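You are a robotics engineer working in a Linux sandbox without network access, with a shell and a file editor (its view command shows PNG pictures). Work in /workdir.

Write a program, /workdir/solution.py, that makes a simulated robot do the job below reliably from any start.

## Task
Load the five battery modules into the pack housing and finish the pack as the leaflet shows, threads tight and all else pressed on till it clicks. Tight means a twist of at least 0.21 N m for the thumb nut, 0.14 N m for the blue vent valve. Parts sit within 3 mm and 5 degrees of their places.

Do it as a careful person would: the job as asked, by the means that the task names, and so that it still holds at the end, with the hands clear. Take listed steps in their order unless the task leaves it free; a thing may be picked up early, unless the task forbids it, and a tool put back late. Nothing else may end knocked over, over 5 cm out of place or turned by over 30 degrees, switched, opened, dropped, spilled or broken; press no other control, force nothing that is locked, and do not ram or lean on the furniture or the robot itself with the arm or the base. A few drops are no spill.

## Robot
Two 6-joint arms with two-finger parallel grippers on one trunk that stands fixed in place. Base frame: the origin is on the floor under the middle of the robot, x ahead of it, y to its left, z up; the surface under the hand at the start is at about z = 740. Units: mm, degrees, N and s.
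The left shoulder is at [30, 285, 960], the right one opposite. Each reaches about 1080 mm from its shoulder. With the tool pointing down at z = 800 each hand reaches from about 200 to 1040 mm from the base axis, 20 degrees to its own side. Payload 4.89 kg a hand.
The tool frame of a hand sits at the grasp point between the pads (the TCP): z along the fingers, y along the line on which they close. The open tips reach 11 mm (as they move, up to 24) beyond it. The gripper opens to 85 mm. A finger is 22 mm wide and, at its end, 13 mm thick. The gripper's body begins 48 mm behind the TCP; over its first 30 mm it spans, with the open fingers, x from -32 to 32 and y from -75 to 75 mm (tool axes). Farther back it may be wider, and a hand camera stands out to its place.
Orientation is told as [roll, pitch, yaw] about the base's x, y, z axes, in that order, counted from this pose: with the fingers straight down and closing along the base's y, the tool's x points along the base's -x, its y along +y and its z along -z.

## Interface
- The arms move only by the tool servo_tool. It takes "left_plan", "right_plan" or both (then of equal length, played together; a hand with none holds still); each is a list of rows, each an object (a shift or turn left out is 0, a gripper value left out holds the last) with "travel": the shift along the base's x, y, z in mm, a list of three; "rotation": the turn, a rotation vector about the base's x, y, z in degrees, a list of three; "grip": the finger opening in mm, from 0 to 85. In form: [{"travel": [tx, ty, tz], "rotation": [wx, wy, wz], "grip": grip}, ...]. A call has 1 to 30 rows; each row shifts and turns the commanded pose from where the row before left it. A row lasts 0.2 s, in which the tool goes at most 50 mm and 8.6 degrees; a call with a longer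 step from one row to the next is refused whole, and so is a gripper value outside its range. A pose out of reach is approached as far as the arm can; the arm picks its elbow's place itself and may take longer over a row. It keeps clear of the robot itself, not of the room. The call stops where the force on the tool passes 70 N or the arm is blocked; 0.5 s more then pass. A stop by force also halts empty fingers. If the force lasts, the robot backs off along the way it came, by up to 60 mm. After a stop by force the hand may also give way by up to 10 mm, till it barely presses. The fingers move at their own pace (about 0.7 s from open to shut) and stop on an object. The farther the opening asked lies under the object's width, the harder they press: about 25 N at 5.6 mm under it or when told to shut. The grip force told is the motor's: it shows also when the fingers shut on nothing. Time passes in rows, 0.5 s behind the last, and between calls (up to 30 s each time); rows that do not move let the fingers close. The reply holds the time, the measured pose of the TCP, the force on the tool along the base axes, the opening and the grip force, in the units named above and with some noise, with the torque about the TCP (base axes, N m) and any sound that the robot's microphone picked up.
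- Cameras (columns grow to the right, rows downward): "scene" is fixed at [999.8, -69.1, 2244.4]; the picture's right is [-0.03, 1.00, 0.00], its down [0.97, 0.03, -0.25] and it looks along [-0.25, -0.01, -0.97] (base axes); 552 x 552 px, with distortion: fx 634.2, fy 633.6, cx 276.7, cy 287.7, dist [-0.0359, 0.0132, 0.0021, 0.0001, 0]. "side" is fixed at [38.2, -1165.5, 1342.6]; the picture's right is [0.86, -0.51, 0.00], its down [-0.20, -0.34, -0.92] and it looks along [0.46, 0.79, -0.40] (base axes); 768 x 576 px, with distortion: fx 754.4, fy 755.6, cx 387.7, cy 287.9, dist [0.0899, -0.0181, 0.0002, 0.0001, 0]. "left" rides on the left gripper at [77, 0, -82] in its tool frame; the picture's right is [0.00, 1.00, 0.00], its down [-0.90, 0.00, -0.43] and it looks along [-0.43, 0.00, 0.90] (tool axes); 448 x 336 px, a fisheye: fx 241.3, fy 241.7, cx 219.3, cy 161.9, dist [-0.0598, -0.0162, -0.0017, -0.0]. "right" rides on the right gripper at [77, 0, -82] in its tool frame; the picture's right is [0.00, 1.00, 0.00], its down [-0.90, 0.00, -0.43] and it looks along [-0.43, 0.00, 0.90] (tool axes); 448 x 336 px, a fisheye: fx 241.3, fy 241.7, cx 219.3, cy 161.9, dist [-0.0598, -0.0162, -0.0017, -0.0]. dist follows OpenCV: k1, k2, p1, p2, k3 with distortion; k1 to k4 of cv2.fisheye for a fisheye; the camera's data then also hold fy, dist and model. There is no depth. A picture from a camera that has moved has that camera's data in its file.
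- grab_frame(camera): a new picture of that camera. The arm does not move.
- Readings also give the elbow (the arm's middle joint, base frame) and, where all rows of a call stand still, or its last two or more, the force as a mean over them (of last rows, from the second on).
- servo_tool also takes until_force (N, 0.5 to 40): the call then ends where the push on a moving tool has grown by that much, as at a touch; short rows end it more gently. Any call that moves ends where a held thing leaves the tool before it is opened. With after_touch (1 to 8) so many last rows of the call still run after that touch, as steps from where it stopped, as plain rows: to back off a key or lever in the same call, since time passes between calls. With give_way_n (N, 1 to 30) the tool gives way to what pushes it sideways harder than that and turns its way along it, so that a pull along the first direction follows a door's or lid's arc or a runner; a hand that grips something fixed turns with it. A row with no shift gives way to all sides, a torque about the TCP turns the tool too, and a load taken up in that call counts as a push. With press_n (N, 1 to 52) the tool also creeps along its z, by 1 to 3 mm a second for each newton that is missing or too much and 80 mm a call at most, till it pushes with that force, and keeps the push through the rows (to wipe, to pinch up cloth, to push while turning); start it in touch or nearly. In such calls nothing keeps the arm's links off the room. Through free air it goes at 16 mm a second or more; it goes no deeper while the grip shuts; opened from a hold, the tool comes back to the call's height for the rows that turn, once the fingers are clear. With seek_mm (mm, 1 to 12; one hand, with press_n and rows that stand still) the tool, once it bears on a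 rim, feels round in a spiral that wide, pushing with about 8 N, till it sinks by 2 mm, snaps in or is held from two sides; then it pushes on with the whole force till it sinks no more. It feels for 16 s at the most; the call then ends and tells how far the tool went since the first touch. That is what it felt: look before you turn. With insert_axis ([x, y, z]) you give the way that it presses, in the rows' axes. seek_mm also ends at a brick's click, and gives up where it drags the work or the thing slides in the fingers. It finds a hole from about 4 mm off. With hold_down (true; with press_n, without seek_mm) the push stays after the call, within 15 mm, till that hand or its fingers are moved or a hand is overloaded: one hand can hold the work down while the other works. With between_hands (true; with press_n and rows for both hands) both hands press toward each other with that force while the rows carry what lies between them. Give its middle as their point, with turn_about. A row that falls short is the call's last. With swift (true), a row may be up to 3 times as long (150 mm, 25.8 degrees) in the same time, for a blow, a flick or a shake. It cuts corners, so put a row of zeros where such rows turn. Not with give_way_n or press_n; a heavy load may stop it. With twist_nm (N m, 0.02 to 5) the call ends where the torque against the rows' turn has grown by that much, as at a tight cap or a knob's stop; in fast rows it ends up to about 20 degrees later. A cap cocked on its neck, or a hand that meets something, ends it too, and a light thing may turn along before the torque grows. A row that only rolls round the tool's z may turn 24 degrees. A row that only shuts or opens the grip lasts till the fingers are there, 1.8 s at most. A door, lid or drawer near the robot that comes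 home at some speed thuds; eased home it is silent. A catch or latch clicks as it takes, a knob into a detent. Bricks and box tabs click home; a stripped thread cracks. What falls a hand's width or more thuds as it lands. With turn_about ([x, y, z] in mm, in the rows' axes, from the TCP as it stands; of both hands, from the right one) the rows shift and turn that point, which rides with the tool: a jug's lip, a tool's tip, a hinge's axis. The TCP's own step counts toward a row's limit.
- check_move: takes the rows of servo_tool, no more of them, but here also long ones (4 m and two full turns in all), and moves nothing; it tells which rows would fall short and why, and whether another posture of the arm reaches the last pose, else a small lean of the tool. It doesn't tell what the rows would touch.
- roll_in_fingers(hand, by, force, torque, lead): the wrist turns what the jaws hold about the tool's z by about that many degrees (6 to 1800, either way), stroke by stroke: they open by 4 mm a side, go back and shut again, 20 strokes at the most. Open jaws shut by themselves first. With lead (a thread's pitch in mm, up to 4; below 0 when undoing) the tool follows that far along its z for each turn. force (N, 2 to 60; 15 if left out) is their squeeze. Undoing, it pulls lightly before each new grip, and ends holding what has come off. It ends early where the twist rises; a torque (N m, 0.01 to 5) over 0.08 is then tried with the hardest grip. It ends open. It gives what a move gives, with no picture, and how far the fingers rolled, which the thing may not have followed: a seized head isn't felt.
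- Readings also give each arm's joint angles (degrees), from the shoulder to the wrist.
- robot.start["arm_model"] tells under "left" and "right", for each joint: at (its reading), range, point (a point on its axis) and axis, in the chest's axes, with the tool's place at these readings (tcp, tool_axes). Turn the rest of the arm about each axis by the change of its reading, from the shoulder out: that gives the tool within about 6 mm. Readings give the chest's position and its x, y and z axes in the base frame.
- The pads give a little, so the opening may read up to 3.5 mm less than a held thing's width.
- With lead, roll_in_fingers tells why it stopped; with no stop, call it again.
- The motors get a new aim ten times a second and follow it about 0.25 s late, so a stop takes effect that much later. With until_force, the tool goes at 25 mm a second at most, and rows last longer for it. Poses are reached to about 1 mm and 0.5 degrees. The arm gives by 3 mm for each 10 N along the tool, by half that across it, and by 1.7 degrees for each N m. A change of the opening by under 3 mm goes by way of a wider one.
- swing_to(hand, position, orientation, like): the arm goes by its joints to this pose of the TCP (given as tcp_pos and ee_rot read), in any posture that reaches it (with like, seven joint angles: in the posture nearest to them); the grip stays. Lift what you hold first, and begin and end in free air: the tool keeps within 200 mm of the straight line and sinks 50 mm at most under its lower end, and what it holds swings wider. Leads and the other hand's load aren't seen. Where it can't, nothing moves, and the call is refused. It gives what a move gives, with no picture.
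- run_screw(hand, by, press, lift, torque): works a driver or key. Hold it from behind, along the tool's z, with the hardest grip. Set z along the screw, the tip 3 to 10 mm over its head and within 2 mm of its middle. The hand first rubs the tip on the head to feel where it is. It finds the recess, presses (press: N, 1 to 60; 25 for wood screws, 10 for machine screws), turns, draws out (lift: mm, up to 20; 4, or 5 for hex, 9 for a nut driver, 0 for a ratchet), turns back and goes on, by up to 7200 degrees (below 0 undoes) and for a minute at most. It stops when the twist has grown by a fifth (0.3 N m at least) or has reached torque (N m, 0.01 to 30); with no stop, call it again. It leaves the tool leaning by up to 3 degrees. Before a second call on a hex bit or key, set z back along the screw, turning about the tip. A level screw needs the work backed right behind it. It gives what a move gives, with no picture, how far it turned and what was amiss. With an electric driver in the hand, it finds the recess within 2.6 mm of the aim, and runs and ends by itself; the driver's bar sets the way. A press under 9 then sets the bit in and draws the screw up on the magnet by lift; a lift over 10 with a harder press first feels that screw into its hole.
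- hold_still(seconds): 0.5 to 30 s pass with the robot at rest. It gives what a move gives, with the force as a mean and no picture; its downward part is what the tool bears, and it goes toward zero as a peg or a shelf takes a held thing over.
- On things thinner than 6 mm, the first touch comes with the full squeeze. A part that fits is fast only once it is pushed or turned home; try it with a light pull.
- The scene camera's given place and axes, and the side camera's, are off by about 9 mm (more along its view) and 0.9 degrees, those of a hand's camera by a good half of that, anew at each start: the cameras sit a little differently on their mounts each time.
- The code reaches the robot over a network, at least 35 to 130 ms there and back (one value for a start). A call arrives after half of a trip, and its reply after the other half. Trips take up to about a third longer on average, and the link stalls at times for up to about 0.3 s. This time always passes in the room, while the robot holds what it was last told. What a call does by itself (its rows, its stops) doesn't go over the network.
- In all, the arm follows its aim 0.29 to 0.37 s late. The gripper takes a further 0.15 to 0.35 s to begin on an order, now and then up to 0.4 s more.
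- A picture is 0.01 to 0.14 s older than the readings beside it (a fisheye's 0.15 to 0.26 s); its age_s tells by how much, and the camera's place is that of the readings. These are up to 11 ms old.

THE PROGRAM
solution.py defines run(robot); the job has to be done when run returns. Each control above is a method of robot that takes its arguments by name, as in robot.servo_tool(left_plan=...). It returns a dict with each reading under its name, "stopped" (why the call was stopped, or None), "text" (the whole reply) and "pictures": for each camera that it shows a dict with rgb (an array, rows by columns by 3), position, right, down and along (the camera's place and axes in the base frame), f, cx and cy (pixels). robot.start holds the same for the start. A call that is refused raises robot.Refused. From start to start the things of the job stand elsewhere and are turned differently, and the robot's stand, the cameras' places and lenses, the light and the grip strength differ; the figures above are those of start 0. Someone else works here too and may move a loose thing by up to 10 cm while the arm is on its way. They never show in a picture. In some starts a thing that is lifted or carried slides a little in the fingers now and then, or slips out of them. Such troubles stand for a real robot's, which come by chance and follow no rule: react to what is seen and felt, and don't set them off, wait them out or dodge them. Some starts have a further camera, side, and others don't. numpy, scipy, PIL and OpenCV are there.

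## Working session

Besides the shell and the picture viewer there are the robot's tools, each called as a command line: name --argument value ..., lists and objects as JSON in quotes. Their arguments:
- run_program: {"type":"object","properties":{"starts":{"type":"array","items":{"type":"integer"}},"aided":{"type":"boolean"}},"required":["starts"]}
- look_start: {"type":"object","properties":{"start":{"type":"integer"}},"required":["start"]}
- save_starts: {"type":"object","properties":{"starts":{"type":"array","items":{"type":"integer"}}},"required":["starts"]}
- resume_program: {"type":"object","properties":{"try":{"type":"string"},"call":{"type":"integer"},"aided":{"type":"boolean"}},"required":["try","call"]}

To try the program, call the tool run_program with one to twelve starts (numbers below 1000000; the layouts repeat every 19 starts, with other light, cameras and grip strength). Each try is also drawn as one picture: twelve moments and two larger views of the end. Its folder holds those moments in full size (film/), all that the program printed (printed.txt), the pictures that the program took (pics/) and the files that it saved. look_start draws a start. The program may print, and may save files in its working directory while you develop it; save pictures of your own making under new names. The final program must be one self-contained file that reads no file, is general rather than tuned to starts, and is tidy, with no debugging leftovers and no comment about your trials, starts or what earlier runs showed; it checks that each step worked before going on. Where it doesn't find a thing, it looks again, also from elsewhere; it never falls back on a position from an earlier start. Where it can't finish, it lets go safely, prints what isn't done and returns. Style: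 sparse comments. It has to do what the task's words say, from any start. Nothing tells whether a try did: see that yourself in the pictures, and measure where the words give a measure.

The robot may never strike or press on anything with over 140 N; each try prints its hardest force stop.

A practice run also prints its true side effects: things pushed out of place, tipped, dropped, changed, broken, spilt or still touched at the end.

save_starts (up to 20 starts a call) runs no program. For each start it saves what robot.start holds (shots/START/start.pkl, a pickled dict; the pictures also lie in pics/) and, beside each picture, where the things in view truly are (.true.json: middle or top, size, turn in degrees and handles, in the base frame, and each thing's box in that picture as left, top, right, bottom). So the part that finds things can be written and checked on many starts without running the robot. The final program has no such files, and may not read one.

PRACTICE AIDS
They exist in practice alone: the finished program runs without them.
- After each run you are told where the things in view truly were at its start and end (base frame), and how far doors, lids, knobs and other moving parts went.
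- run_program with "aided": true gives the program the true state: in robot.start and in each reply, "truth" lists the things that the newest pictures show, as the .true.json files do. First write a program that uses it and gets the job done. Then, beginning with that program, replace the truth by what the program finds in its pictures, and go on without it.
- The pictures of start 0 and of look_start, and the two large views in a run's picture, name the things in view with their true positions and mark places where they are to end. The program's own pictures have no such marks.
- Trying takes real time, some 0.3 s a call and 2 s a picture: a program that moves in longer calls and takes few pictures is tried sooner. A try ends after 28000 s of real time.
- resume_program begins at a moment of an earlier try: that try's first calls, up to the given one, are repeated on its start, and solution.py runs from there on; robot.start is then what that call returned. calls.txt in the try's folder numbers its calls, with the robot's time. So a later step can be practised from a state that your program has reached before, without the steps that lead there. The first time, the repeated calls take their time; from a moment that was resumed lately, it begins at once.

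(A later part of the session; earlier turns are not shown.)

```bash
cd /workdir; sed -n 1,360p src/p4_job.py
```

```text
# ---------------------------------------------------------------- the bench

Grasp = namedtuple('Grasp', 'cost arm part hand room direct')
SPARE = 9            # opening beyond a part's width
HEADROOM = 100       # over the table, on the way
WIND = 158           # the wrist turns this far to either side
GIRTH = 70           # round the middle line of wrist and forearm
RELAY = 30           # cost of setting a part down to grip it anew
TURNING = 60         # cost of turning it upright first


@cache
def holds(kind):
    """Ways to hold a part, least effort first: whether the work can go on so, and the hand's pose in its frame."""
    found = [(effort, True, hold) for effort, hold in turning_holds(kind)]
    for shift, side, high, pitch, roll, yaw in product(
            kind.shifts, (0, 1.5, -1.5, 3, -3), (False, True), (0, 15, -15, 25, -25, 35, -35, 45, -45),
            (0, 8, -8, 16, -16) if kind.period else (0,), range(0, 360, 180 if kind.period else 15)):
        plain = not (high or pitch or roll or kind.roll or kind is MODULE and abs(shift) > 25)
        if (side or high) and (pitch or roll) or high and kind.roll or kind is BAR and not plain:
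            continue
        effort = (abs(shift) / 8 * (1 + 3 * (kind.upright is MODULE)) + side ** 2 + 8 * high + abs(pitch) / 3
                  + abs(roll) * 1.2 + RELAY * (not plain))
        found.append((effort, plain, hold_at(kind, shift, side, high, roll, pitch, yaw)))
    return sorted(found, key=first)


def hold_at(kind, shift=0, side=0, high=False, roll=0, pitch=0, yaw=0):
    hold = frame(shift, side * bool(kind.period), kind.top + 1 if high else kind.tips + 6, roll, pitch, yaw)
    hold = hold @ frame(0, side * (not kind.period), tip_reach(kind.width) - 6)
    return frame(z=max(0, 2 - lowest_point(hold, kind.width + SPARE))) @ hold


def end_hold(kind, end):
    """A hold on one end of a long part that leaves the other end to the other hand."""
    return hold_at(kind, end * max(kind.shifts), pitch=-12, yaw=90 + 90 * end)


@cache
def turning_holds(kind):
    """Effort and hold for turning a tipped part: a short one between the pads, a long one from hand to hand."""
    if not kind.roll:
        return []
    if kind.long:
        return [(0, end_hold(kind, end)) for end in (-1, 1)]
    found, middle, change = [], apply(kind.lie, [0, 0, kind.upright.top / 2]), kind.righted[1]
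    for yaw, pitch in product((0, 180) if kind.period else (0,), range(-44, 73, 4)):
        hold = frame(*middle, 0, pitch, yaw) @ frame(z=tip_reach(kind.width) - 10)
        for table in (np.eye(4), change) * 3:
            lowest = min(lowest_point(inv(table) @ hold, kind.width + spare) for spare in (0, SPARE))
            hold = frame(*max(0, 1.5 - lowest) * table[:3, 2]) @ hold
        aside, _, depth = apply(inv(hold), middle) + [0, 0, tip_reach(kind.width)]
        if abs(aside) < 7 and depth > 2:
            effort = max(tilt(hold), tilt(inv(change) @ hold)) / 3 - 10 - depth / 2
            found += [(effort, frame(yaw=spin) @ hold) for spin in range(0, 1 if kind.period else 360, 15)]
    found.sort(key=first)
    return [(effort, hold) for effort, hold in found if effort < found[0][0] + 3.5]


def centred(kind, pose):
    """A part's pose in the hand's frame once the pads have shut on it."""
    x, _, z, _, _, yaw = numbers(pose)
    axis = pose[:3, 2]
    lean = frame(x, 0, z, pitch=np.degrees(np.arctan2(axis[0], axis[2])))
    return lean @ frame(yaw=180 * round(yaw / 180) * bool(kind.period))


def way_up(hand):
    """The way that leads up between the pads' planes, per mm of height."""
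    closing = hand[:3, 1]
    return np.r_[(UP[:3] - closing[2] * closing) / (1 - closing[2] ** 2), 0, 0, 0]


@dataclass
class Load:
    """A part in the fingers: its pose in the hand's frame, as it is and as the camera showed it."""
    kind: Kind
    pose: np.ndarray
    origin: np.ndarray
    width: float
    seen: Fit = None


class Bench:
    """What is known of the table, and how the hands move over it."""

    def __init__(self, robot):
        self.robot = robot
        self.arms = [Arm(robot, name) for name in SIDES]
        self.scene_correction = np.eye(4)
        self.todo, self.slack, self.fixed, self.loose = list(JOB), [NUT, VALVE], [], []
        self.upset, self.blanks, self.misses = set(), [], []
        self.table, self.housing, self.leaflet, self.stand = TABLE, None, None, None
        self.leaflet_points, self.tabletop, self.spots = np.full((1, 3), 1e4), None, None

    def scene(self):
        return View('scene', self.robot.grab_frame(camera='scene')['pictures']['scene'], self.scene_correction)

    def park(self, arm):
        home = frame(290, 540 * arm.side, self.table + 320)
        if norm(arm.aim[:3] - home[:3, 3]) > 10:
            self.travel(arm, home)

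    def clear_view(self):
        for arm in self.arms:
            self.park(arm)
        self.arms[0].rest(2)
        return self.scene()

    def get_bearings(self):
        """Finds the housing and the leaflet, and calibrates the cameras on the housing."""
        for _ in range(3):
            scene = self.clear_view()
            score, guess = Plan(scene).find_housing()
            if score < .3:
                continue
            self.locate_leaflet(scene, guess)
            views = [scene]
            for arm in self.arms:
                for y, distance, roll, pitch, yaw in ((60, 250, 0, 0, 70), (0, 230, 0, 25, 0), (40, 250, 0, -15, 0),
                                                      (0, 240, -22, 10, 0), (-40, 220, 0, 0, -10),
                                                      (0, 230, 0, 0, -100), (60, 240, 0, 0, -170)):
                    hand = arm.facing(apply(guess, [24, y * arm.side, 30]), distance,
                                      roll * arm.side, pitch, yaw * arm.side)
                    if arm.reaches(hand):
                        self.visit(arm, hand, 85)
                        views.append(arm.look())
            housing, corrections, qualities = calibrate(views, guess)
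            if all(sum(view.camera == arm.name and quality > .6 for view, quality in zip(views, qualities)) >= 4
                   for arm in self.arms):
                self.table, self.housing = housing[2, 3], housing
                self.scene_correction = corrections['scene']
                for arm in self.arms:
                    arm.correction = corrections[arm.name]
                self.locate_leaflet(scene, housing)
                self.fixed.append(Part(HOUSING_SOLID, housing))
                self.refresh(scene)
                self.search(BAR)
                bar = max((part for part in self.loose if part.kind is BAR), key=lambda part: part.trust)
                self.stand = Part(STAND, frame(*bar.xy, self.table, yaw=heading(bar.pose)))
                return
        raise Trouble("the housing wasn't found")

    def locate_leaflet(self, scene, housing):
        plan = Plan(scene, self.table)
        plan.cover(Part(HOUSING_SOLID, housing))
        score, pose = plan.find_leaflet()
        if score < .3:
            raise Trouble("the leaflet wasn't found")
        self.leaflet = Part(LEAFLET, pose)
        self.leaflet_points = apply(pose, np.mgrid[0:302:21j, -214:214:30j, 4:5].reshape(3, -1).T)
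        self.tabletop = plan.tabletop
        inner = cv2.erode(plan.tabletop, disc_kernel(40))[::10, ::10]
        self.spots = np.argwhere(inner) * 10 * Plan.CELL + Plan.CORNER

    def refresh(self, view):
        """Brings the list of loose parts up to date with a picture and returns those measured in it."""
        plan = Plan(view, self.table)
        plan.tabletop |= self.tabletop
        for part in [self.leaflet, *self.fixed]:
            plan.cover(part)
        kept, shown = [], []
        for part in self.loose:
            open_, bare = plan.shares(part)
            if (part.kind.upright not in self.upset and open_ > (.75 if part.kind is BAR else .6)
                    and view.visible(part.points).mean() > .9):
                shown.append(part)
            elif bare < max(.3, .5 * open_):
                kept.append(part)
        for part in kept:
            plan.cover(part)
        wanted = Counter(step.kind for step in self.todo)
        for kind in self.upset & (wanted - Counter(part.kind.upright for part in kept)).keys():
            for part in plan.strays(kind, shown):
                if all(norm(part.xy - blank) > 15 for blank in self.blanks):
                    kept.append(part)
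                    plan.cover(part)
        found = plan.find_parts([kind for kind in wanted if kind not in self.upset])
        for part in shown:
            if np.subtract(*plan.shares(part)) > .4:
                kept.append(Part(part.kind, part.pose, .9 * part.trust))
        self.loose = kept + found
        return found

    def inspect(self, part):
        """Looks at a part from all sides and notes how it rests, or that it isn't there."""
        def viewpoints(arm):
            azimuth = arm.posture(frame(*part.xy, self.table))[1]
            hands = [self.aloft(arm, frame(*part.xy, self.table, yaw=azimuth + turn)) for turn in range(-150, 151, 60)]
            return [hand for hand in hands if arm.reaches(hand) and self.room(arm, hand, 85, self.leaflet_points) > 15]

        arm, views = max(self.arms, key=lambda arm: (len(viewpoints(arm)), -norm(arm.aim[:2] - part.xy))), []
        for hand in sorted(viewpoints(arm), key=lambda hand: arm.unwound(hand)[5], reverse=bool(arm.turn > 0)):
            self.visit(arm, hand, 85)
            views.append(arm.look())
            arm.trim()
        self.loose.remove(part)
        others = [self.leaflet, *self.fixed, *(other for other in self.loose if other.trust != STRAY)]
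        seen = identify(views, part, others, self.table) if views else None
        log('INSPECT', part.kind.name, part.trust, part.xy, len(views), seen and (seen.kind.roll, round(seen.trust, 2), numbers(seen.pose).round(1).tolist()))
        if seen:
            self.loose.append(seen)
        else:
            self.blanks.append(part.xy)
        return seen

    def search(self, kind):
        """Looks for a part from above, then with the hands from close by."""
        def known():
            return any(part.kind.upright is kind and part.trust > .3 for part in self.loose)

        if not known():
            self.refresh(self.clear_view())
        for arm in self.arms:
            for x, y in ((520, 330), (520, 560), (780, 540), (780, 330), (760, 110), (450, 110)):
                hand = frame(x, self.housing[1, 3] + y * arm.side, self.table + 210)
                if not known() and arm.reaches(hand) and self.room(arm, hand, 85, self.leaflet_points) > 20:
                    self.visit(arm, hand, 85)
                    self.refresh(arm.look())
        if not known():
            raise Trouble(f"no {kind.name} was found")

    def obstacles(self, but=None):
        return np.vstack([self.leaflet_points] + [part.points for part in self.fixed + self.loose if part is not but])

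    def room(self, arm, hand, opening, points):
        links, near = arm.posture(hand)[3], points[cdist(points, hand[None, :3, 3])[:, 0] < 330]
        gap = min(cdist(points, links).min(), links[:, 2].min() - self.table)
        return min(gap - GIRTH, clearance(hand, opening, near))

    def aloft(self, arm, hand, load=None):
        """The pose over hand at which all that it carries passes over everything."""
        wrist = apply(hand, [0, 0, WRIST])[2] - WRIST_OFFSET * norm(hand[:2, 2]) - GIRTH
        lowest = min(lowest_point(hand, 0), wrist)
        if load:
            lowest = min(lowest, apply(hand @ load.pose, load.kind.points)[:, 2].min())
        return frame(z=max(0, self.table + HEADROOM - lowest)) @ hand

    def travel(self, arm, hand, grip=None):
        """Goes up, over to the place above hand, and round the leaflet where that is in the way."""
        leaflet = cKDTree(self.leaflet_points)

        def room(at):
            pose = frame(*at)
            gap = self.room(arm, pose, 85, self.leaflet_points)
            if arm.held:
                gap = min(gap, leaflet.query(apply(pose @ arm.held.pose, arm.held.kind.points[::3]))[0].min())
            return gap if arm.posture(pose)[0] < 813 else -99

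        def back(at):
            return np.r_[min(at[0] - 60, self.leaflet_points[:, 0].min() - 170), at[1:]]

        start = np.r_[self.aloft(arm, frame(*arm.aim), arm.held)[:3, 3], arm.aim[3:]]
        end = arm.unwound(self.aloft(arm, hand, arm.held))
        least = min(20, room(start) - 2, room(end) - 2)
        for way in ([start, end], [start, back(start), end], [start, back(end), end],
                    [start, back(start), back(end), end]):
            if all(room(at) > least for a, b in zip(way, way[1:]) for at in np.linspace(a, b, 25)):
                break
        else:
            raise Trouble('there is no clear way')
        if start[2] > arm.aim[2] + 1:
            arm.go(start, pace=25 if arm.held else 45)
        for at in way[1:]:
            arm.go(at, grip=grip)

    def visit(self, arm, hand, grip=None):
        for other in self.arms:
            if other is not arm:
                self.park(other)
        self.travel(arm, hand, grip)

    def seat(self, step):
        return self.housing @ frame(step.x, step.y, step.z, yaw=step.yaw)

    def placing(self, arm, step, load):
        """The best pose of the hand with the load in its seat, or None."""
        seat, options = self.seat(step), []
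        points = self.obstacles()
        points = points[norm(points[:, :2] - seat[:2, 3], axis=1) < 200]
        for yaw in np.arange(0, 360, step.kind.period or 30):
            hand = seat @ frame(yaw=yaw) @ inv(load.pose)
            if arm.reaches(hand) and arm.reaches(self.aloft(arm, hand, load)):
                room = clearance(frame(z=step.release) @ hand, step.kind.width + 6, points)
                turn = abs(arm.unwound(hand)[5] - arm.aim[5]) if arm.held else 0
                swing = abs(wrap(heading(seat) + yaw - heading(load.origin)))
                if room > (.5 if arm.held else 2) and (step.kind is not BAR or swing < 90):
                    options.append((2 * max(0, 8 - room) + turn / 90, hand))
        return min(options, key=first)[1] if options else None

    def room_for(self, arm, part, hold, points):
        """The gap that the hand keeps on its way down to a hold; below 0 if it can't get there."""
        hand = part.pose @ hold
        if not (arm.reaches(hand) and arm.reaches(self.aloft(arm, hand, Load(part.kind, inv(hold), None, 0)))):
            return -1
        near = points[norm(points[:, :2] - part.xy, axis=1) < 150]
        sweep = [near - rise * way_up(hand)[:3] for rise in (15, 30) if tilt(hold) > 1]
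        return self.room(arm, hand, part.kind.width + SPARE, np.vstack([points, *sweep]))

    def best_grasp(self, step):
        """The cheapest grasp on any part of the step's kind."""
        self.search(step.kind)
        best, direct = None, {}
        for part in sorted(self.loose, key=lambda part: norm(part.xy - self.arms[0].aim[:2])):
            kind = part.kind
            if kind.upright is not step.kind or part.trust <= .3:
                continue
            points = self.obstacles(but=part)
            handicap = 60 * max(0, .55 - part.trust) + TURNING * bool(kind.roll)
            for (effort, plain, hold), arm in product(holds(kind), self.arms):
                if best and effort + handicap > best.cost:
                    break
                room = self.room_for(arm, part, hold, points)
                if room < .7:
                    continue
                hand, load = part.pose @ hold, Load(kind, centred(kind, inv(hold)), part.pose, kind.width)
                key = arm, kind, *numbers(load.pose).round()
                if plain and key not in direct:
                    direct[key] = bool(kind.roll) or self.placing(arm, step, load) is not None
                way = arm.unwound(hand) - arm.aim
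                there = norm(way[:2]) < 12 and norm(way[3:]) < 8
                missed = sum(norm((miss - hand)[:3, 3]) < 5 and norm((miss - hand)[:3, :3]) < .3 for miss in self.misses)
                cost = (effort + handicap + 60 / (1 + min(room, 12)) + RELAY * (plain and not direct[key])
                        + 6 * (not there) + norm(way[:2]) / 200 + abs(way[5]) / 90 + 20 * missed)
                if not best or cost < best.cost:
                    best = Grasp(cost, arm, part, hand, room, plain and direct[key])
        if not best:
            self.loose = [part for part in self.loose if part.kind.upright is not step.kind]
            raise Trouble(f'there is no way to grip the {step.kind.name}')
        return best

    def free_spot(self, arm):
        """The pose of the hand that sets its load down where a hand can take it straight on, else where it was."""
        load, seat, points = arm.held, self.seat(self.todo[0]), self.obstacles()
        placers = [other for other in self.arms if other.reaches(frame(*seat[:2, 3], self.table + 150))]
        flat = cKDTree(points[:, :2])
        spots = self.spots[flat.query(self.spots)[0] > load.kind.width / 2 + 25]
        local = apply(inv(self.housing), np.c_[spots, np.zeros(len(spots))])
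        spots = spots[(abs(local[:, 0] - 24) > 112) | (abs(local[:, 1]) > 225)]
        behind = apply(inv(self.leaflet.pose), np.c_[spots, np.full(len(spots), self.table)])
        spots = spots[(behind[:, 2] > 0) | (abs(behind[:, 1]) > 260)]

        def handy(part):
            if part.kind.roll:
                return any(self.room_for(arm, part, hold, points) > 8 for _, hold in turning_holds(part.kind)[:24])
            return any(other.reaches(frame(*part.xy, self.table + 170)) for other in placers)

        spots = sorted(spots, key=lambda xy: norm(xy - arm.aim[:2]) + norm(xy - seat[:2, 3]))
        for spot in spots if load.kind is not BAR else ():
            for yaw in sorted(range(0, 360, 30), key=lambda yaw: abs(wrap(yaw))):
                part = Part(load.kind, frame(*spot, self.table, yaw=arm.aim[5] - heading(inv(load.pose)) + yaw))
                hand = part.pose @ inv(load.pose)
                if (arm.reaches(hand) and arm.reaches(self.aloft(arm, hand, load))
                        and flat.query(part.points[:, :2])[0].min() > 25
                        and self.room(arm, hand, load.width + SPARE, points) > 8 and handy(part)):
                    return hand
        return load.origin @ inv(load.pose)
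```

```bash
cd /workdir; sed -n 360,710p src/p4_job.py
```

```text
    def meeting(self, giver, hold):
        """Poses of the giving and the taking hand in the air, hold being the taker's in the load's frame."""
        load, taker = giver.held, next(arm for arm in self.arms if arm is not giver)
        lean = numbers(inv(load.kind.righted[1]))[3] / 2
        options = []
        for x, y, yaw in product((480, 560, 640), (-200, -100, 0, 100, 200), range(0, 360, 15)):
            part = frame(x, y, self.table + 190, lean, 0, yaw)
            hands = {giver: part @ inv(load.pose), taker: part @ hold}
            if all(arm.reaches(at) and self.room(arm, at, 85, self.leaflet_points) > 30
                   for arm, hand in hands.items() for at in (hand, hand @ frame(z=70))):
                apart = sum((arm.side * arm.posture(hand)[3][:3, 1]).min() for arm, hand in hands.items())
                options.append((apart - norm(part[:2, 3] - giver.aim[:2]) / 10, hands[giver], hands[taker]))
        if not options:
            raise Trouble('the hands find no place to meet')
        return taker, *max(options, key=first)[1:]


# ---------------------------------------------------------------- the work

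class Assembler(Bench):

    def see_load(self, arm, guess):
        """The load's pose in the hand's frame as its camera shows it."""
        view = arm.look()
        found = fit([view], arm.held.kind, view.hand @ guess, (3, .5, 1.5, .3, 3, .3), (8, 5, 3, 2, 2), view.hand)
        pose = inv(view.hand) @ found.pose
        points = arm.held.kind.points[view.visible(apply(found.pose, arm.held.kind.points))]
        moved = norm(view.project(apply(found.pose, points)) - view.project(apply(view.hand @ guess, points)), axis=1)
        return found._replace(pose=pose), moved.mean() if len(moved) else np.inf

    def viewpoint(self, grasp, manner):
        """Where to look at a part from: 0 as it will be gripped, 1 with the hand upright, 2 from straight above."""
        arm, part, yaw = grasp.arm, grasp.part, heading(grasp.hand)
        if part.kind is BAR:
            return arm.facing(part.pose[:3, 3], 250, 0, 0, wrap(heading(part.pose) + 90, 180))
        for turn in (0, 180, 45, -45, 90, -90) if manner else ():
            hand = frame(*part.xy, self.table + 124, yaw=yaw + turn) @ frame(77 * (manner - 1))
            if arm.reaches(hand) and self.room(arm, hand, 85, self.leaflet_points) > 15:
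                return hand
        return self.aloft(arm, grasp.hand)

    def approach(self, step):
        """Brings a hand over a part and returns the grasp that its last look confirms."""
        grasp, manner = self.best_grasp(step), 0
        for _ in range(7):
            arm, planned = grasp.arm, self.viewpoint(grasp, manner)
            self.visit(arm, planned, 85)
            found = self.refresh(arm.look())
            arm.trim()
            grasp = self.best_grasp(step)
            change = arm.unwound(self.viewpoint(grasp, manner)) - arm.unwound(planned)
            if grasp.arm is arm and norm(change[:2]) < 25 and norm(change[3:]) < 20:
                if grasp.part in found:
                    return grasp
                grasp.part.trust *= .85
                grasp, manner = self.best_grasp(step), (manner + 2) % 3
        raise Trouble(f"the {step.kind.name} wasn't seen from close by")

    def examine(self, step):
        """Returns a grasp on a part that may have tipped, once it has been seen from all sides."""
        seen = None
        for _ in range(12):
            self.search(step.kind)
            strays = [part for part in self.loose if part.kind is step.kind and part.trust == STRAY]
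            grasp = None if strays else self.best_grasp(step)
            if grasp and grasp.part is seen:
                return grasp
            seen = self.inspect(grasp.part if grasp else strays[0])
        raise Trouble(f"the {step.kind.name} wasn't made out")

    def pick(self, step):
        """Takes up a part; returns the arm and whether the work can go on in this hold."""
        _, arm, part, hand, room, direct = self.examine(step) if step.kind in self.upset else self.approach(step)
        kind, goal = part.kind, arm.unwound(hand)
        self.visit(arm, hand)
        arm.grip(kind.width + SPARE)
        if room < 5 or tilt(hand) > 1:
            arm.line_up(goal + 45 * way_up(hand))
        if arm.go(goal, pace=5, rest=1, until_force=5):
            self.misses.append(hand)
            arm.sync()
            arm.go(arm.aim + 30 * way_up(hand))
            raise Trouble(f'the fingers met something over the {kind.name}')
        arm.grip(kind.width - 12)
        arm.rest(2)
        load = arm.held = Load(kind, centred(kind, inv(arm.pose) @ part.pose), part.pose, kind.width)
        load.seen, moved = self.see_load(arm, load.pose)
        log('GRIP', kind.name, kind.roll, direct, numbers(load.pose), 'seen', numbers(inv(load.pose) @ load.seen.pose), load.seen.quality, moved)
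        if not arm.grips(kind.width) or direct and (moved > 6 or load.seen.quality < (.1 if kind.roll else .3)):
            arm.held = None
            arm.grip(max(arm.opening, kind.width) + SPARE)
            raise Trouble(f"the {kind.name} wasn't where it had been seen")
        self.loose.remove(part)
        return arm, direct

    def check_load(self, arm):
        """Looks at the load, against another background if need be."""
        load = arm.held
        for rise, least in ((0, .5), (35, .4), (35, .25)):
            arm.go_level(arm.aim[2] + rise)
            seen, moved = self.see_load(arm, load.seen.pose)
            log('LOAD', load.kind.name, numbers(inv(load.seen.pose) @ seen.pose), seen.quality, load.seen.quality, moved)
            if not arm.grips(load.width):
                raise Trouble(f'the {load.kind.name} slipped out')
            if moved < 2.5 and seen.quality > least * load.seen.quality:
                return
        raise Trouble(f'the {load.kind.name} slid in the fingers')

    def let_go(self, arm, spare=6):
        arm.go_level(arm.measured[2])
        arm.grip(arm.opening + spare)
        arm.held = None

    def set_down(self, arm):
        """Sets the load down by feel, elsewhere if it meets something on the way."""
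        load, force = arm.held, 6 if arm.held.kind.upright in (MODULE, BAR) else 4
        for tries_left in (2, 1, 0):
            hand = self.free_spot(arm)
            self.visit(arm, hand)
            goal = arm.unwound(hand)
            if not arm.go(goal + 14 * UP, pace=5, rest=1, until_force=force):
                arm.go(goal - 8 * UP, pace=2.5, until_force=force)
                break
            if tries_left:
                self.spots = self.spots[norm(self.spots - (hand @ load.pose)[:2, 3], axis=1) > 70]
        self.let_go(arm, SPARE + 4)
        self.loose.append(Part(load.kind, hand @ load.pose, .6))

    def turn_over(self, arm):
        """Makes a tipped load ready to be set down one turn nearer to upright; returns the arm that has it then."""
        load = arm.held
        kind, change = load.kind.righted
        if not kind.long:
            arm.held = Load(kind, load.pose @ change, load.origin @ change, load.width)
            return arm
        hold = end_hold(kind, -np.sign(inv(load.pose)[0, 3]))
        taker, giving, taking = self.meeting(arm, change @ hold)
        self.visit(arm, giving)
        self.travel(taker, taking @ frame(z=70), kind.width + 22)
        taking = arm.pose @ load.pose @ change @ hold
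        for distance in (60, 50):
            taker.go(taker.unwound(taking @ frame(z=distance)), rest=2)
            taker.trim()
        met = taker.go(taker.unwound(taking), pace=5, rest=1, until_force=6)
        if not met:
            taker.grip(kind.width - 12)
        leaver = arm if not met and taker.grips(kind.width) else taker
        if leaver is arm:
            arm.held, taker.held = None, Load(kind, inv(hold), load.origin, kind.width)
        leaver.grip(kind.width + 22)
        leaver.sync()
        leaver.go(leaver.unwound(leaver.pose @ frame(z=70)), pace=15)
        self.park(leaver)
        if leaver is taker:
            raise Trouble(f"the {kind.name} didn't pass from hand to hand")
        return taker

    def enter(self, arm, step, goal):
        """Feels the part into its seat. Where it catches, the sideways force tells the way; else it tries about."""
        over, along = goal + (step.entry - step.z) * UP, frame(*goal)[:2, 0]
        free, offset, depth = arm.line_up(over + 3 * UP), np.zeros(6), 5.5 if step.kind is MODULE else 3.5
        for blind in (0, -1.2, 1.2, -2.2, 2.2, 0, -3.2, 3.2, 0, 0):
            arm.go(over + offset - depth * UP, pace=1.5, rest=4)
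            change = arm.wrench - free
            log('PROBE', step.kind.name, offset[:2], arm.measured - over, change)
            if change[2] < step.drag and norm(change[3:5]) < .06 * step.drag:
                return
            sideways = norm(change[:2])
            offset[:2] = offset[:2] + .7 * change[:2] / sideways if sideways > 1.5 else blind * along
            arm.go_level(over[2] + 3)
            arm.go(over + offset + 2.5 * UP, rest=1)
        raise Trouble(f"the {step.kind.name} doesn't go into its seat")

    def lower(self, arm, step, goal):
        level = goal[2] + step.release
        for _ in range(3):
            arm.go_level(level - (.5 if step.release else 2.5), pace=2.5, rest=2, until_force=2 * step.drag + 3)
            log('LOWER', step.kind.name, arm.measured[2] - level)
            if arm.measured[2] < level + 2.5:
                return
        if step.release or arm.measured[2] > level + 6:
            raise Trouble(f'the {step.kind.name} sticks on its way in')

    def press(self, arm, step, height=0):
        """Presses on the part's top with the shut fingers; returns how far it stands over its place."""
        top = np.r_[apply(self.seat(step), [0, 0, step.kind.top + tip_reach(0)]), 0, 0, arm.aim[5]]
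        arm.go_level(top[2] + 22, pace=15)
        arm.grip(0)
        arm.go(top + (10 + height) * UP, pace=10)
        for force in (step.press,) if step.twist else (step.press, 1.8 * step.press):
            arm.go(top - (3 + force / 2.2) * UP, pace=2.5, rest=2, until_force=force)
            height = arm.measured[2] - top[2]
            log('PRESS', step.kind.name, height, arm.wrench[2])
            if height < 1.3:
                break
        arm.go_level(top[2] + 22, pace=15)
        return height

    def straddle(self, arm, step, height):
        """Lowers the open fingers round a threaded part that stands so far over its place."""
        goal = apply(self.seat(step), [0, 0, height + step.kind.tips + tip_reach(step.kind.width)])
        arm.grip(step.kind.width + 8)
        if arm.go(np.r_[goal, 0, 0, arm.aim[5]], pace=5, until_force=6):
            raise Trouble(f'the fingers met something by the {step.kind.name}')

    def wind_back(self, arm, step):
        arm.grip(step.kind.width + 8)
        arm.go(np.r_[self.seat(step)[:2, 3], arm.aim[2], 0, 0, arm.aim[5]])
        arm.twirl(WIND - arm.turn, rest=1)
        arm.grip(step.kind.width - 12)
        if not arm.grips(step.kind.width):
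            raise Trouble(f'the {step.kind.name} left its thread')

    def run_down(self, arm, step):
        """Turns a part down its thread till it is about to bear; returns how far it stands over its place."""
        height = step.release
        for gap in (1.2, -.1, -.1, -.1):
            self.straddle(arm, step, height)
            angle = (height - gap) / THREAD_PITCH * 360
            while angle > 10:
                self.wind_back(arm, step)
                stroke = min(angle, 2 * WIND)
                angle = 0 if arm.twirl(-stroke, THREAD_PITCH * stroke / 360, twist_nm=.12) else angle - stroke
            self.let_go(arm)
            height = self.press(arm, step, height)
            if height < .35 or height > step.release + 2:
                break
        return height

    def tighten(self, step):
        """Turns on in small steps till the twist at the wrist is well over what is asked, or the pads slip there."""
        above = self.seat(step) @ frame(z=60)
        arm = min(self.arms, key=lambda arm: (not arm.reaches(self.aloft(arm, above)),
                                              norm(arm.aim[:2] - above[:2, 3])))
        if norm(arm.aim[:2] - above[:2, 3]) > 10:
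            self.visit(arm, above)
        self.straddle(arm, step, 0)
        self.wind_back(arm, step)
        twists = []
        for _ in range(80):
            if arm.turn < 20 - WIND:
                self.wind_back(arm, step)
            if not twists or len(twists) > 1 and max(twists[-2:]) < .05 and max(twists) < .9 * step.twist:
                twists = []
                if not arm.twirl(-WIND - arm.turn, twist_nm=.09):
                    continue
            arm.twirl(-3.5)
            twists.append(arm.wrench[5])
            slipping = len(twists) > 14 and max(twists[-12:]) < max(twists[:-12]) + .02
            if len(twists) > 1 and min(twists[-2:]) > step.twist + .07 or slipping and sorted(twists)[-2] > 1.1 * step.twist:
                break
        else:
            raise Trouble(f"the {step.kind.name} doesn't get tight")
        log('TIGHT', step.kind.name, np.array(twists))
        self.let_go(arm)
        if abs(self.press(arm, step)) > 1.8:
            raise Trouble(f"the {step.kind.name} is tight before its seat")

    def fetch(self, step):
        """Takes a part upright and in a hold that suits its seat; returns the arm and its pose at the seat."""
        for _ in range(8):
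            arm, direct = self.pick(step)
            if direct and arm.held.kind.roll:
                arm = self.turn_over(arm)
            elif direct and (hand := self.placing(arm, step, arm.held)) is not None:
                return arm, hand
            self.set_down(arm)
        raise Trouble(f"the {step.kind.name} can't be brought to its seat")

    def install(self, step):
        arm, hand = self.fetch(step)
        goal = arm.unwound(hand)
        self.visit(arm, hand)
        self.check_load(arm)
        self.enter(arm, step, goal)
        self.lower(arm, step, goal)
        load, held_at = arm.held, arm.measured
        self.let_go(arm)
        height = self.run_down(arm, step) if step.twist else self.press(arm, step)
        if height > 1.8:
            arm.grip(step.kind.width + SPARE)
            arm.go(held_at + 22 * UP)
            arm.go(held_at, pace=4, until_force=5)
            arm.grip(step.kind.width - 12)
            arm.held = load
        if abs(height) > 1.8:
            raise Trouble(f"the {step.kind.name} doesn't sit in its place")

    def recover(self):
        """Empties the hands safely."""
        for arm in self.arms:
            if arm.held:
                arm.rest(2)
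                if arm.grips(arm.held.width):
                    self.set_down(arm)
                else:
                    log('DROP', arm.held.kind.name, numbers(arm.pose @ arm.held.pose))
                    self.upset.add(arm.held.kind.upright)
                    arm.held, self.blanks = None, []
                    self.travel(arm, arm.pose, 85)
                    arm.look()
                    self.refresh(self.clear_view())
            elif arm.opening > 3 and arm.read('grasp_force') > 5:
                self.let_go(arm)

    def insist(self, action, step):
        for _ in range(9):
            try:
                self.recover()
                return action(step)
            except Trouble as trouble:
                print(f'Trying again: {trouble}.')
                log('TROUBLE', trouble)
                self.upset.add(step.kind)
        raise Trouble(f'the {step.kind.name} failed too often')

    def work(self):
        self.get_bearings()
        for kind, steps in groupby(JOB, lambda step: step.kind):
            steps = list(steps)
            for step in steps:
                self.insist(self.install, step)
                self.fixed.append(Part(kind, self.seat(step)))
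                self.todo.remove(step)
            if kind is BAR:
                self.fixed.append(self.stand)
            # One nut tightened alone would lever the bar's other end up, so all are run down first.
            if steps[0].twist:
                for step in steps[::-1] + steps[1:]:
                    self.insist(self.tighten, step)
                self.slack.remove(kind)


def run(robot):
    assembler = Assembler(robot)
    for action in (assembler.work, assembler.recover, assembler.clear_view):
        try:
            action()
        except (Trouble, robot.Refused) as trouble:
            print(f'Giving up: {trouble}.')
    left = [f'fit a {step.kind.name}' for step in assembler.todo] + [f'tighten {kind.name}s' for kind in assembler.slack]
    print('Not done: ' + ', '.join(left) + '.' if left else 'The pack is done.')
```

```bash
cd /workdir; ls runs | tail -30; grep -h -o "heard:[^|]*" runs/024_*/log.txt | sort | uniq -c; grep -n -B3 -A6 "pop" runs/024_start26/log.txt | cut -c1-230 | head -70; cat dev/ed.py
```

```text
018_start13
018_start14
018_start15
018_start16
018_start18
018_start3
018_start4
018_start7
018_start8
018_start9
019_start13
020_start2
021_start1
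021_start5
022_start2
022_start24
023_start1
023_start12
023_start8
024_start20
024_start21
024_start22
024_start25
024_start26
024_start27
024_start28
024_start29
024_start30
024_start31
024_start32
      1 heard: pop
     92 heard: snap
     19 heard: snap 
1224-PROBE controller [0.0, 0.0] [-0.14, 0.24, -3.89, -0.2, 0.5, 0.18] [-0.02, 2.12, -0.5, 0.07, -0.01, 0.02]
1225-   #1105 1848.2 l 5 684.0 155.4 811.6 R -0.5 0.4 -89.8 F -0.1 3.3 5.1 M -0.03 0.18 0.02 g 33.9 22.8 heard: snap
1226-LOWER controller 0.21
1227:   #1106 1849.1 l 1 683.9 155.2 813.0 R -0.3 0.4 -89.9 F 0.4 -0.4 -0.8 M 0.0 -0.04 -0.03 g 33.9 22.7 heard: pop
1228-   #1107 1850.4 l 1 683.7 155.5 811.8 R -0.3 0.4 -89.9 F -0.4 -0.3 0.0 M 0.01 -0.01 -0.01 g 40.3 0.0 
1229-   #1108 1851.7 l 3 681.2 154.7 857.2 R -0.3 0.4 -89.9 F -0.1 0.8 0.0 M -0.02 -0.01 0.01 g 40.3 0.0 
1230-   #1109 1853.2 l 1 682.1 154.5 857.1 R -0.3 0.4 -89.9 F 0.1 -0.1 1.5 M 0.01 0.01 0.0 g 0.2 16.8 
1231-   #1110 1854.3 l 2 682.9 155.1 845.0 R -0.3 0.4 -89.9 F -0.4 0.2 -0.1 M 0.02 -0.03 0.04 g 0.2 16.8 
1232-   #1111 1857.0 l 12 683.0 154.8 834.1 R -0.2 0.2 -90.0 F -0.6 -0.2 1.6 M -0.05 0.01 0.0 g 0.2 16.8 heard: snap | stopped in row 11 (left hand): the force on the tool changed by as much as was asked; the commanded pose now l
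1233-PRESS controller -0.25 1.6
m,v,a,j='/workdir/src/p1_model.py','/workdir/src/p2_vision.py','/workdir/src/p3_arm.py','/workdir/src/p4_job.py'
def sub(f,a,b,n=1):
    s=open(f).read(); assert s.count(a)==n,(f,a,s.count(a)); open(f,'w').write(s.replace(a,b))
def between(f,a,b,new):
    s=open(f).read(); i=s.index(a); k=s.index(b,i+1) if b else len(s); open(f,'w').write(s[:i]+new+s[k:])
```

```bash
cd /workdir; grep -h "^TIGHT" runs/024_*/log.txt | cut -c1-200 | head -60; grep -h "^TROUBLE" runs/024_*/log.txt | sort | uniq -c
```

```text
TIGHT thumb nut [0.18, 0.17, 0.16, 0.15, 0.13, 0.21, 0.21, 0.2, 0.26, 0.27, 0.32, 0.29]
TIGHT thumb nut [0.09, 0.11, 0.1, 0.14, 0.07, 0.13, 0.15, 0.16, 0.12, 0.22, 0.21, 0.2, 0.24, 0.26, 0.26, 0.31, 0.28, 0.29, 0.28, 0.34, 0.32]
TIGHT thumb nut [0.42, 0.44]
TIGHT vent valve [0.21, 0.2, 0.32, 0.74]
TIGHT thumb nut [0.14, 0.17, 0.17, 0.17, 0.19, 0.2, 0.23, 0.23, 0.26, 0.23, 0.26, 0.26, 0.31, 0.23, 0.36, 0.31]
TIGHT thumb nut [0.12, 0.13, 0.16, 0.2, 0.23, 0.21, 0.2, 0.21, 0.26, 0.25, 0.24, 0.27, 0.29, 0.3]
TIGHT thumb nut [0.26, 0.39, 0.4]
TIGHT vent valve [0.19, 0.24, 0.25]
TIGHT thumb nut [0.15, 0.1, 0.16, 0.19, 0.21, 0.21, 0.2, 0.24, 0.23, 0.25, 0.33, 0.33]
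TIGHT thumb nut [0.1, 0.13, 0.16, 0.15, 0.15, 0.2, 0.17, 0.2, 0.18, 0.19, 0.24, 0.23, 0.26, 0.21, 0.3, 0.32]
TIGHT thumb nut [0.13, 0.07, 0.03, 0.18, 0.33, 0.27, 0.22, 0.18, 0.13, 0.12, 0.07, 0.05, 0.22, 0.27, 0.2, 0.21, 0.18]
TIGHT vent valve [0.07, 0.13, 0.13, 0.17, 0.14, 0.16, 0.17, 0.22, 0.26]
TIGHT thumb nut [0.12, 0.13, 0.11, 0.1, 0.09, 0.15, 0.19, 0.14, 0.14, 0.16, 0.17, 0.23, 0.21, 0.22, 0.23, 0.28, 0.28, 0.33, 0.35]
TIGHT thumb nut [0.05, 0.06, 0.1, 0.09, 0.11, 0.1, 0.12, 0.1, 0.11, 0.12, 0.11, 0.13, 0.09, 0.16, 0.13, 0.16, 0.19, 0.16, 0.18, 0.18, 0.16, 0.17, 0.18, 0.23, 0.21, 0.19, 0.18, 0.23, 0.24, 0.14, 0.27, 
TIGHT thumb nut [0.45, 0.42]
TIGHT vent valve [0.1, 0.14, 0.18, 0.21, 0.18, 0.28, 0.22]
TIGHT thumb nut [0.11, 0.14, 0.09, 0.11, 0.1, 0.13, 0.15, 0.05, 0.15, 0.19, 0.15, 0.17, 0.19, 0.22, 0.24, 0.25, 0.23, 0.3, 0.28, 0.27, 0.31, 0.33]
TIGHT thumb nut [0.15, 0.07, 0.08, 0.08, 0.12, 0.16, 0.14, 0.11, 0.09, 0.14, 0.13, 0.04, 0.16, 0.17, 0.2, 0.17, 0.14, 0.2, 0.15, 0.25, 0.25, 0.22, 0.25, 0.28, 0.24, 0.26, 0.31, 0.29]
TIGHT thumb nut [0.25, 0.24, 0.15, 0.16, 0.02, 0.06, 0.29, 0.36]
TIGHT vent valve [0.09, 0.15, 0.13, 0.19, 0.19, 0.25, 0.41]
TIGHT thumb nut [0.15, 0.19, 0.18, 0.23, 0.18, 0.27, 0.15, 0.24, 0.27, 0.31, 0.29]
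TIGHT thumb nut [0.26, 0.32, 0.28, 0.3, 0.35]
TIGHT thumb nut [0.31, 0.38]
TIGHT vent valve [0.16, 0.17, 0.23, 0.24]
TIGHT thumb nut [0.04, 0.12, 0.14, 0.14, 0.09, 0.11, 0.21, 0.22, 0.24, 0.22, 0.24, 0.27, 0.32, 0.26, 0.31, 0.36]
TIGHT thumb nut [0.1, 0.08, 0.14, 0.14, 0.16, 0.15, 0.13, 0.14, 0.2, 0.19, 0.21, 0.22, 0.23, 0.27, 0.27, 0.27, 0.29, 0.31]
TIGHT thumb nut [0.41, 0.45]
TIGHT vent valve [0.21, 0.22, 0.5]
TIGHT thumb nut [0.16, 0.22, 0.21, 0.25, 0.19, 0.21, 0.1, 0.13, 0.21, 0.22, 0.28, 0.21, 0.26, 0.29, 0.34]
TIGHT thumb nut [0.23, 0.24, 0.22, 0.15, 0.07, 0.04, 0.24, 0.28, 0.29, 0.34]
TIGHT thumb nut [0.31, 0.24, 0.2, 0.14, 0.02, 0.24, 0.39, 0.38]
TIGHT vent valve [0.14, 0.21, 0.23, 0.25]
TIGHT thumb nut [0.09, 0.05, 0.1, 0.13, 0.16, 0.15, 0.17, 0.23, 0.2, 0.19, 0.1, 0.03, 0.24, 0.22, 0.26, 0.25, 0.24, 0.28, 0.34, 0.38]
TIGHT thumb nut [0.08, 0.07, 0.08, 0.09, 0.11, 0.11, 0.13, 0.14, 0.11, 0.1, 0.12, 0.13, 0.17, 0.17, 0.17, 0.15, 0.16, 0.2, 0.21, 0.19, 0.14, 0.01, 0.15, 0.26, 0.2, 0.19, 0.25, 0.24, 0.21, 0.31, 0.24, 
TIGHT thumb nut [0.49, 0.37]
TIGHT vent valve [0.1, 0.1, 0.21, 0.21, 0.21, 0.26, 0.23]
TIGHT thumb nut [0.11, 0.12, 0.06, 0.18, 0.14, 0.16, 0.17, 0.17, 0.15, 0.09, -0.04, 0.11, 0.22, 0.24, 0.28, 0.22, 0.25, 0.29, 0.28, 0.35, 0.34]
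TIGHT thumb nut [0.12, 0.14, 0.12, 0.16, 0.16, 0.18, 0.21, 0.21, 0.2, 0.21, 0.2, 0.25, 0.28, 0.27, 0.32, 0.35]
TIGHT thumb nut [0.28, 0.22, 0.2, 0.13, 0.05, -0.04, 0.2, 0.39, 0.34]
TIGHT vent valve [0.24, 0.25]
TIGHT thumb nut [0.12, 0.12, 0.14, 0.15, 0.18, 0.15, 0.2, 0.21, 0.16, 0.22, 0.23, 0.3, 0.21, 0.3, 0.31]
TIGHT thumb nut [0.11, 0.18, 0.15, 0.1, 0.19, 0.19, 0.19, 0.13, 0.05, 0.1, 0.21, 0.26, 0.25, 0.21, 0.25, 0.26, 0.3, 0.32]
TIGHT thumb nut [0.29, 0.25, 0.17, 0.13, -0.01, 0.15, 0.35, 0.42]
TIGHT vent valve [0.11, 0.13, 0.04, 0.1, 0.2, 0.21, 0.23, 0.28]
      1 TROUBLE stopped in row 1 (left hand): the held thing left the tool; the commanded pose is now the measured one
      2 TROUBLE stopped in row 1 (right hand): the held thing left the tool; the commanded pose is now the measured one
      1 TROUBLE stopped in row 2 (right hand): the held thing left the tool; the commanded pose is now the measured one
      1 TROUBLE stopped in row 4 (left hand): the held thing left the tool; the commanded pose is now the measured one
      1 TROUBLE stopped in row 5 (left hand): the held thing left the tool; the commanded pose is now the measured one
      2 TROUBLE the controller slid in the fingers
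      2 TROUBLE the fingers met something over the module
      1 TROUBLE the link wasn't where it had been seen
      2 TROUBLE the module slid in the fingers
      2 TROUBLE the module wasn't where it had been seen
      1 TROUBLE the service plug sticks on its way in
      1 TROUBLE the thumb nut wasn't where it had been seen
```

```bash
cd /workdir; f=$(grep -l "sticks on its way" runs/024_*/log.txt); echo $f; grep -B16 -A14 "sticks on its way" $f | cut -c1-200; grep -h "^PRESS" runs/024_*/log.txt | awk '{k=$2; h=$(NF-1); n[k]++; if(!(k in mn)||h<mn[k])mn[k]=h; if(!(k in mx)||h>mx[k])mx[k]=h} END{for(k in n)print k,n[k],mn[k],mx[k]}'
```

```text
runs/024_start30/log.txt
   #897 1509.5 r 1 583.3 52.9 890.5 R -0.2 0.0 -89.8 F -0.1 0.0 0.2 M 0.06 -0.02 0.02 g 13.9 30.2 
   #898 1510.7 r 2 583.3 52.9 890.6 R -0.2 0.0 -89.8 F 0.7 0.0 -0.4 M 0.02 -0.03 0.01 g 13.9 31.0 
   #899 view 94 right
LOAD service plug [-0.88, -0.07, -0.87, -0.0, 0.26, -0.0] 0.8 0.74 0.54
   #900 1512.4 r 4 583.3 53.0 853.4 R -0.2 0.0 -89.8 F 0.3 0.3 -1.3 M -0.03 -0.03 0.02 g 13.9 30.7 
   #901 1513.8 r 3 584.4 53.8 851.4 R -0.2 0.0 -89.8 F 0.0 0.3 -0.5 M 0.01 -0.01 -0.01 g 13.9 30.7 
   #902 1515.2 r 3 584.3 53.8 848.2 R 0.1 -0.1 -90.1 F 1.0 -0.2 -1.3 M 0.03 -0.02 0.01 g 13.9 31.2 
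   #903 1516.6 r 3 585.4 54.5 845.8 R 0.1 -0.1 -90.1 F 0.5 -0.4 -0.4 M -0.01 0.02 -0.01 g 13.9 30.8 
   #904 1519.1 r 9 584.8 54.5 840.2 R 0.1 0.0 -90.1 F -1.5 0.0 2.6 M 0.06 0.06 0.02 g 13.9 30.6 
PROBE service plug [0.0, 0.0] [0.88, 0.27, -2.1, 0.1, 0.0, -0.13] [-1.95, 0.0, 3.48, 0.06, 0.07, 0.02]
   #905 1520.7 r 7 584.7 54.4 840.0 R 0.1 0.0 -90.1 F -1.4 -0.6 0.9 M -0.01 0.03 0.02 g 13.9 31.0 stopped in row 5 (right hand): the force on the tool changed by as much as was asked; the commanded po
LOWER service plug 10.7
   #906 1522.3 r 8 584.6 54.3 840.0 R 0.1 -0.1 -90.1 F 0.4 0.1 1.2 M 0.0 -0.02 0.01 g 13.9 30.7 stopped in row 5 (right hand): the force on the tool changed by as much as was asked; the commanded pose
LOWER service plug 10.7
   #907 1523.9 r 8 584.6 54.3 839.9 R 0.1 -0.1 -90.1 F -0.3 -0.5 0.7 M 0.02 0.04 0.02 g 13.9 31.0 stopped in row 5 (right hand): the force on the tool changed by as much as was asked; the commanded po
LOWER service plug 10.6
TROUBLE the service plug sticks on its way in
   #908 1525.0 r 2 584.8 54.3 840.0 R -0.1 0.0 -90.0 F -2.8 -0.6 1.4 M -0.01 0.1 0.01 g 13.9 31.0 
   #909 1526.5 r 3 585.3 54.0 889.4 R 0.1 -0.1 -90.1 F -0.3 -0.6 -0.4 M -0.02 -0.02 0.0 g 13.9 31.0 
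   #910 1527.9 r 3 711.1 58.7 889.5 R 0.1 -0.1 -90.1 F 0.6 0.1 -1.2 M 0.02 0.03 -0.02 g 13.9 30.7 
   #911 1532.5 r 19 710.7 59.9 803.8 R 0.1 -0.1 -90.1 F 1.6 -0.4 -2.1 M -0.01 0.0 -0.01 g 13.9 30.7 
   #912 1534.8 r 9 710.7 60.1 790.2 R 0.1 0.0 -90.1 F -0.2 -0.7 0.8 M 0.05 0.01 -0.03 g 13.9 31.1 stopped in row 9 (right hand): the force on the tool changed by as much as was asked; the commanded po
   #913 1535.8 r 1 710.7 60.1 790.2 R 0.1 0.0 -90.1 F 0.2 0.5 0.8 M 0.05 0.0 0.01 g 13.9 30.3 
   #914 1537.2 r 1 710.9 58.9 790.4 R 0.1 0.0 -90.1 F 0.7 -0.2 0.4 M 0.01 -0.03 -0.01 g 27.2 0.0 
   #915 1538.5 r 2 710.7 60.1 864.0 R 0.2 0.0 -90.1 F -0.5 -0.7 0.3 M 0.0 0.04 -0.01 g 27.2 0.0 
   #916 1540.1 r 4 711.1 61.1 864.5 R 0.1 0.0 -123.1 F -0.2 0.9 0.5 M -0.01 0.01 -0.01 g 85.0 0.0 
   #917 1541.2 r 2 711.1 61.1 864.5 R 0.1 0.0 -123.0 F 0.2 -1.0 -0.5 M 0.0 0.0 -0.01 g 85.0 0.1 
   #918 view 95 right
   #919 1543.8 r 8 709.5 59.6 865.2 R 0.2 0.0 -63.3 F -0.1 0.5 0.1 M 0.02 0.01 -0.03 g 85.0 0.1 
   #920 1545.0 r 2 709.5 59.5 865.1 R 0.2 0.0 -63.3 F -0.1 0.0 -0.1 M 0.0 0.03 0.02 g 85.0 0.0 
   #921 view 96 right
service 11 -0.65 0.06
red 11 -0.56 0.04
module 55 -0.85 0.16
link 44 -0.55 0.26
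thumb 77 -0.95 1.14
coolant 22 -0.62 1.18
controller 11 -0.65 0.16
clamp 11 -0.55 -0.06
vent 29 -0.45 0.76
black 11 -0.65 -0.04
```

```bash
cd /workdir; grep -h "^PROBE service" runs/0[12]*_*/log.txt | cut -c1-150; grep -h "^PRESS coolant" runs/024_*/log.txt | sort -k4 -n | tail -4; for f in runs/024_*/log.txt; do grep -B8 "^PRESS coolant cap 1" $f | cut -c1-190; done
```

```text
PROBE service plug 0 [0.17, 0.22, -3.1, 0.1, 0.0, -0.08] [0.2, -0.2, -0.7, -0.02, 0.04, 0.02]
PROBE service plug 0 [-0.25, -0.37, -3.2, -0.1, 0.2, -0.23] [-0.3, -0.1, 0.7, 0.02, 0.02, -0.01]
PROBE service plug 0 [-0.03, -0.47, -3.2, -0.1, -0.2, 0.06] [0.3, 2.1, -0.4, 0.05, 0.03, -0.04]
PROBE service plug 0 [-0.21, 0.11, -3.7, -0.2, 0.2, 0.01] [-0.7, 0.5, -0.6, -0.03, 0.03, 0.01]
PROBE service plug 0 [0.7, 0.06, -3.3, 0.4, -0.3, 0.38] [-0.7, -0.4, -1.5, 0.01, 0.08, -0.02]
PROBE service plug [0.0, 0.0] [0.52, 0.64, -3.9, 0.1, 0.2, 0.23] [0.08, -1.58, -0.5, -0.03, 0.01, -0.02]
PROBE service plug [0.0, 0.0] [-0.12, 0.89, -1.7, -0.1, -0.2, -0.27] [1.08, -2.92, 4.5, -0.03, -0.06, -0.06]
PROBE service plug [0.0, 0.0] [-0.84, -0.23, -2.1, 0.2, 0.1, 0.1] [2.25, 0.07, 3.05, 0.03, -0.12, 0.0]
PROBE service plug [0.0, 0.0] [-0.31, 0.04, -3.4, 0.1, -0.1, 0.3] [-0.1, 0.05, 0.12, -0.03, 0.02, -0.05]
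PROBE service plug [0.0, 0.0] [0.1, -0.16, -3.8, 0.0, -0.1, 0.21] [-0.13, 0.05, -0.22, -0.05, 0.02, 0.03]
PROBE service plug [0.0, 0.0] [0.03, 0.37, -3.4, 0.3, -0.0, 0.08] [0.43, 1.18, 0.4, 0.02, 0.02, 0.03]
PROBE service plug [0.0, 0.0] [0.18, 0.34, -3.3, 0.2, -0.2, -0.02] [-0.15, 0.18, 0.03, 0.01, -0.02, 0.01]
PROBE service plug [0.0, 0.0] [0.46, -0.16, -3.7, -0.1, -0.1, -0.25] [0.52, 0.08, 0.1, 0.01, 0.01, 0.02]
PROBE service plug [0.0, 0.0] [0.05, -0.07, -3.7, -0.1, -0.1, -0.11] [-0.28, 0.92, -0.08, 0.07, -0.02, -0.0]
PROBE service plug [0.0, 0.0] [0.61, 0.74, -3.29, 0.0, 0.0, 0.08] [-2.95, 1.23, 1.0, -0.0, 0.16, 0.02]
PROBE service plug [0.0, 0.0] [-0.55, 0.05, -4.0, 0.1, -0.1, 0.13] [0.57, -1.42, -0.85, 0.03, -0.02, -0.06]
PROBE service plug [0.0, 0.0] [0.24, 0.84, -3.6, 0.0, -0.1, -0.11] [-0.38, -0.6, 0.15, -0.01, -0.0, 0.0]
PROBE service plug [0.0, 0.0] [0.16, 0.34, -3.5, 0.0, -0.1, -0.24] [-0.68, 0.65, 0.38, 0.0, -0.01, -0.02]
PROBE service plug [0.0, 0.0] [0.88, 0.27, -2.1, 0.1, 0.0, -0.13] [-1.95, 0.0, 3.48, 0.06, 0.07, 0.02]
PROBE service plug [0.0, 0.0] [-0.62, 0.67, -2.2, -0.1, -0.0, -0.13] [-0.77, -0.23, 1.95, -0.02, -0.01, 0.0]
PROBE service plug [0.0, 0.0] [0.11, 0.28, -4.2, -0.1, 0.3, 0.12] [0.4, -0.18, 0.25, 0.04, 0.0, 0.02]
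PROBE service plug [0.0, 0.0] [0.8, -0.03, -3.7, -0.1, -0.0, -0.01] [-0.68, -1.5, -0.35, -0.08, 0.09, -0.0]
PRESS coolant cap 0.96 0.9
PRESS coolant cap 0.97 1.9
PRESS coolant cap 1.16 3.3
PRESS coolant cap 1.18 2.0
   #736 1219.6 l 8 683.5 -62.4 815.7 R 0.1 -0.2 -0.1 F -0.3 1.4 7.1 M 0.04 0.03 -0.02 g 23.9 19.7 
LOWER coolant cap 0.8
   #737 1220.5 l 1 683.6 -62.3 815.8 R 0.1 -0.1 -0.1 F 0.4 1.2 3.0 M 0.0 -0.03 0.0 g 23.9 18.9 
   #738 1222.2 l 1 683.0 -62.6 815.8 R 0.1 -0.1 -0.1 F 0.8 -0.8 -0.3 M 0.0 0.01 -0.03 g 29.7 0.1 heard: snap
   #739 1223.5 l 3 682.3 -61.9 851.7 R 0.1 -0.2 -0.1 F -0.2 -0.3 -0.1 M 0.02 0.01 -0.04 g 29.7 0.0 
   #740 1225.0 l 1 682.4 -61.9 851.6 R 0.1 -0.2 -0.1 F 0.5 -0.5 -0.5 M 0.0 0.0 0.0 g 0.0 16.2 
   #741 1226.2 l 2 684.1 -62.1 838.6 R 0.1 -0.1 -0.1 F -0.6 -0.6 -0.4 M -0.01 -0.02 -0.01 g 0.0 16.0 
   #742 1228.9 l 12 684.1 -62.1 830.5 R 0.1 -0.1 -0.1 F -1.1 -0.1 2.0 M -0.05 0.02 0.01 g 0.0 10.5 stopped in row 11 (left hand): the force on the tool changed by as much as was asked; the c
PRESS coolant cap 1.18 2.0
   #727 1219.5 r 8 734.1 -261.4 815.2 R 0.0 -0.1 -90.1 F -0.9 -3.0 8.1 M -0.04 0.03 0.01 g 24.1 28.0 
LOWER coolant cap 0.5
   #728 1220.4 r 1 734.2 -261.5 815.4 R -0.2 0.0 -90.1 F -0.7 -1.0 2.6 M -0.04 0.02 0.0 g 24.1 28.0 
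   #729 1221.7 r 1 734.4 -261.6 814.6 R -0.2 0.0 -90.1 F -0.9 -0.2 0.2 M -0.02 0.04 0.0 g 30.2 0.1 heard: snap
   #730 1223.1 r 3 734.2 -260.0 851.7 R -0.2 0.0 -90.1 F -0.7 0.1 0.2 M -0.02 0.0 0.01 g 30.2 0.0 
   #731 1224.6 r 1 734.3 -260.1 851.8 R -0.2 0.0 -90.1 F -0.3 -0.5 0.8 M -0.01 -0.02 -0.01 g 0.0 20.0 
   #732 1225.7 r 2 734.2 -260.2 839.2 R -0.2 0.0 -90.1 F -0.4 -0.7 0.8 M 0.01 -0.01 0.0 g 0.0 20.5 
   #733 1228.3 r 12 734.0 -261.5 830.3 R -0.1 0.0 -90.1 F -0.2 -1.0 3.3 M 0.0 -0.02 0.01 g 0.0 17.9 stopped in row 10 (right hand): the force on the tool changed by as much as was asked; the
PRESS coolant cap 1.16 3.3
```

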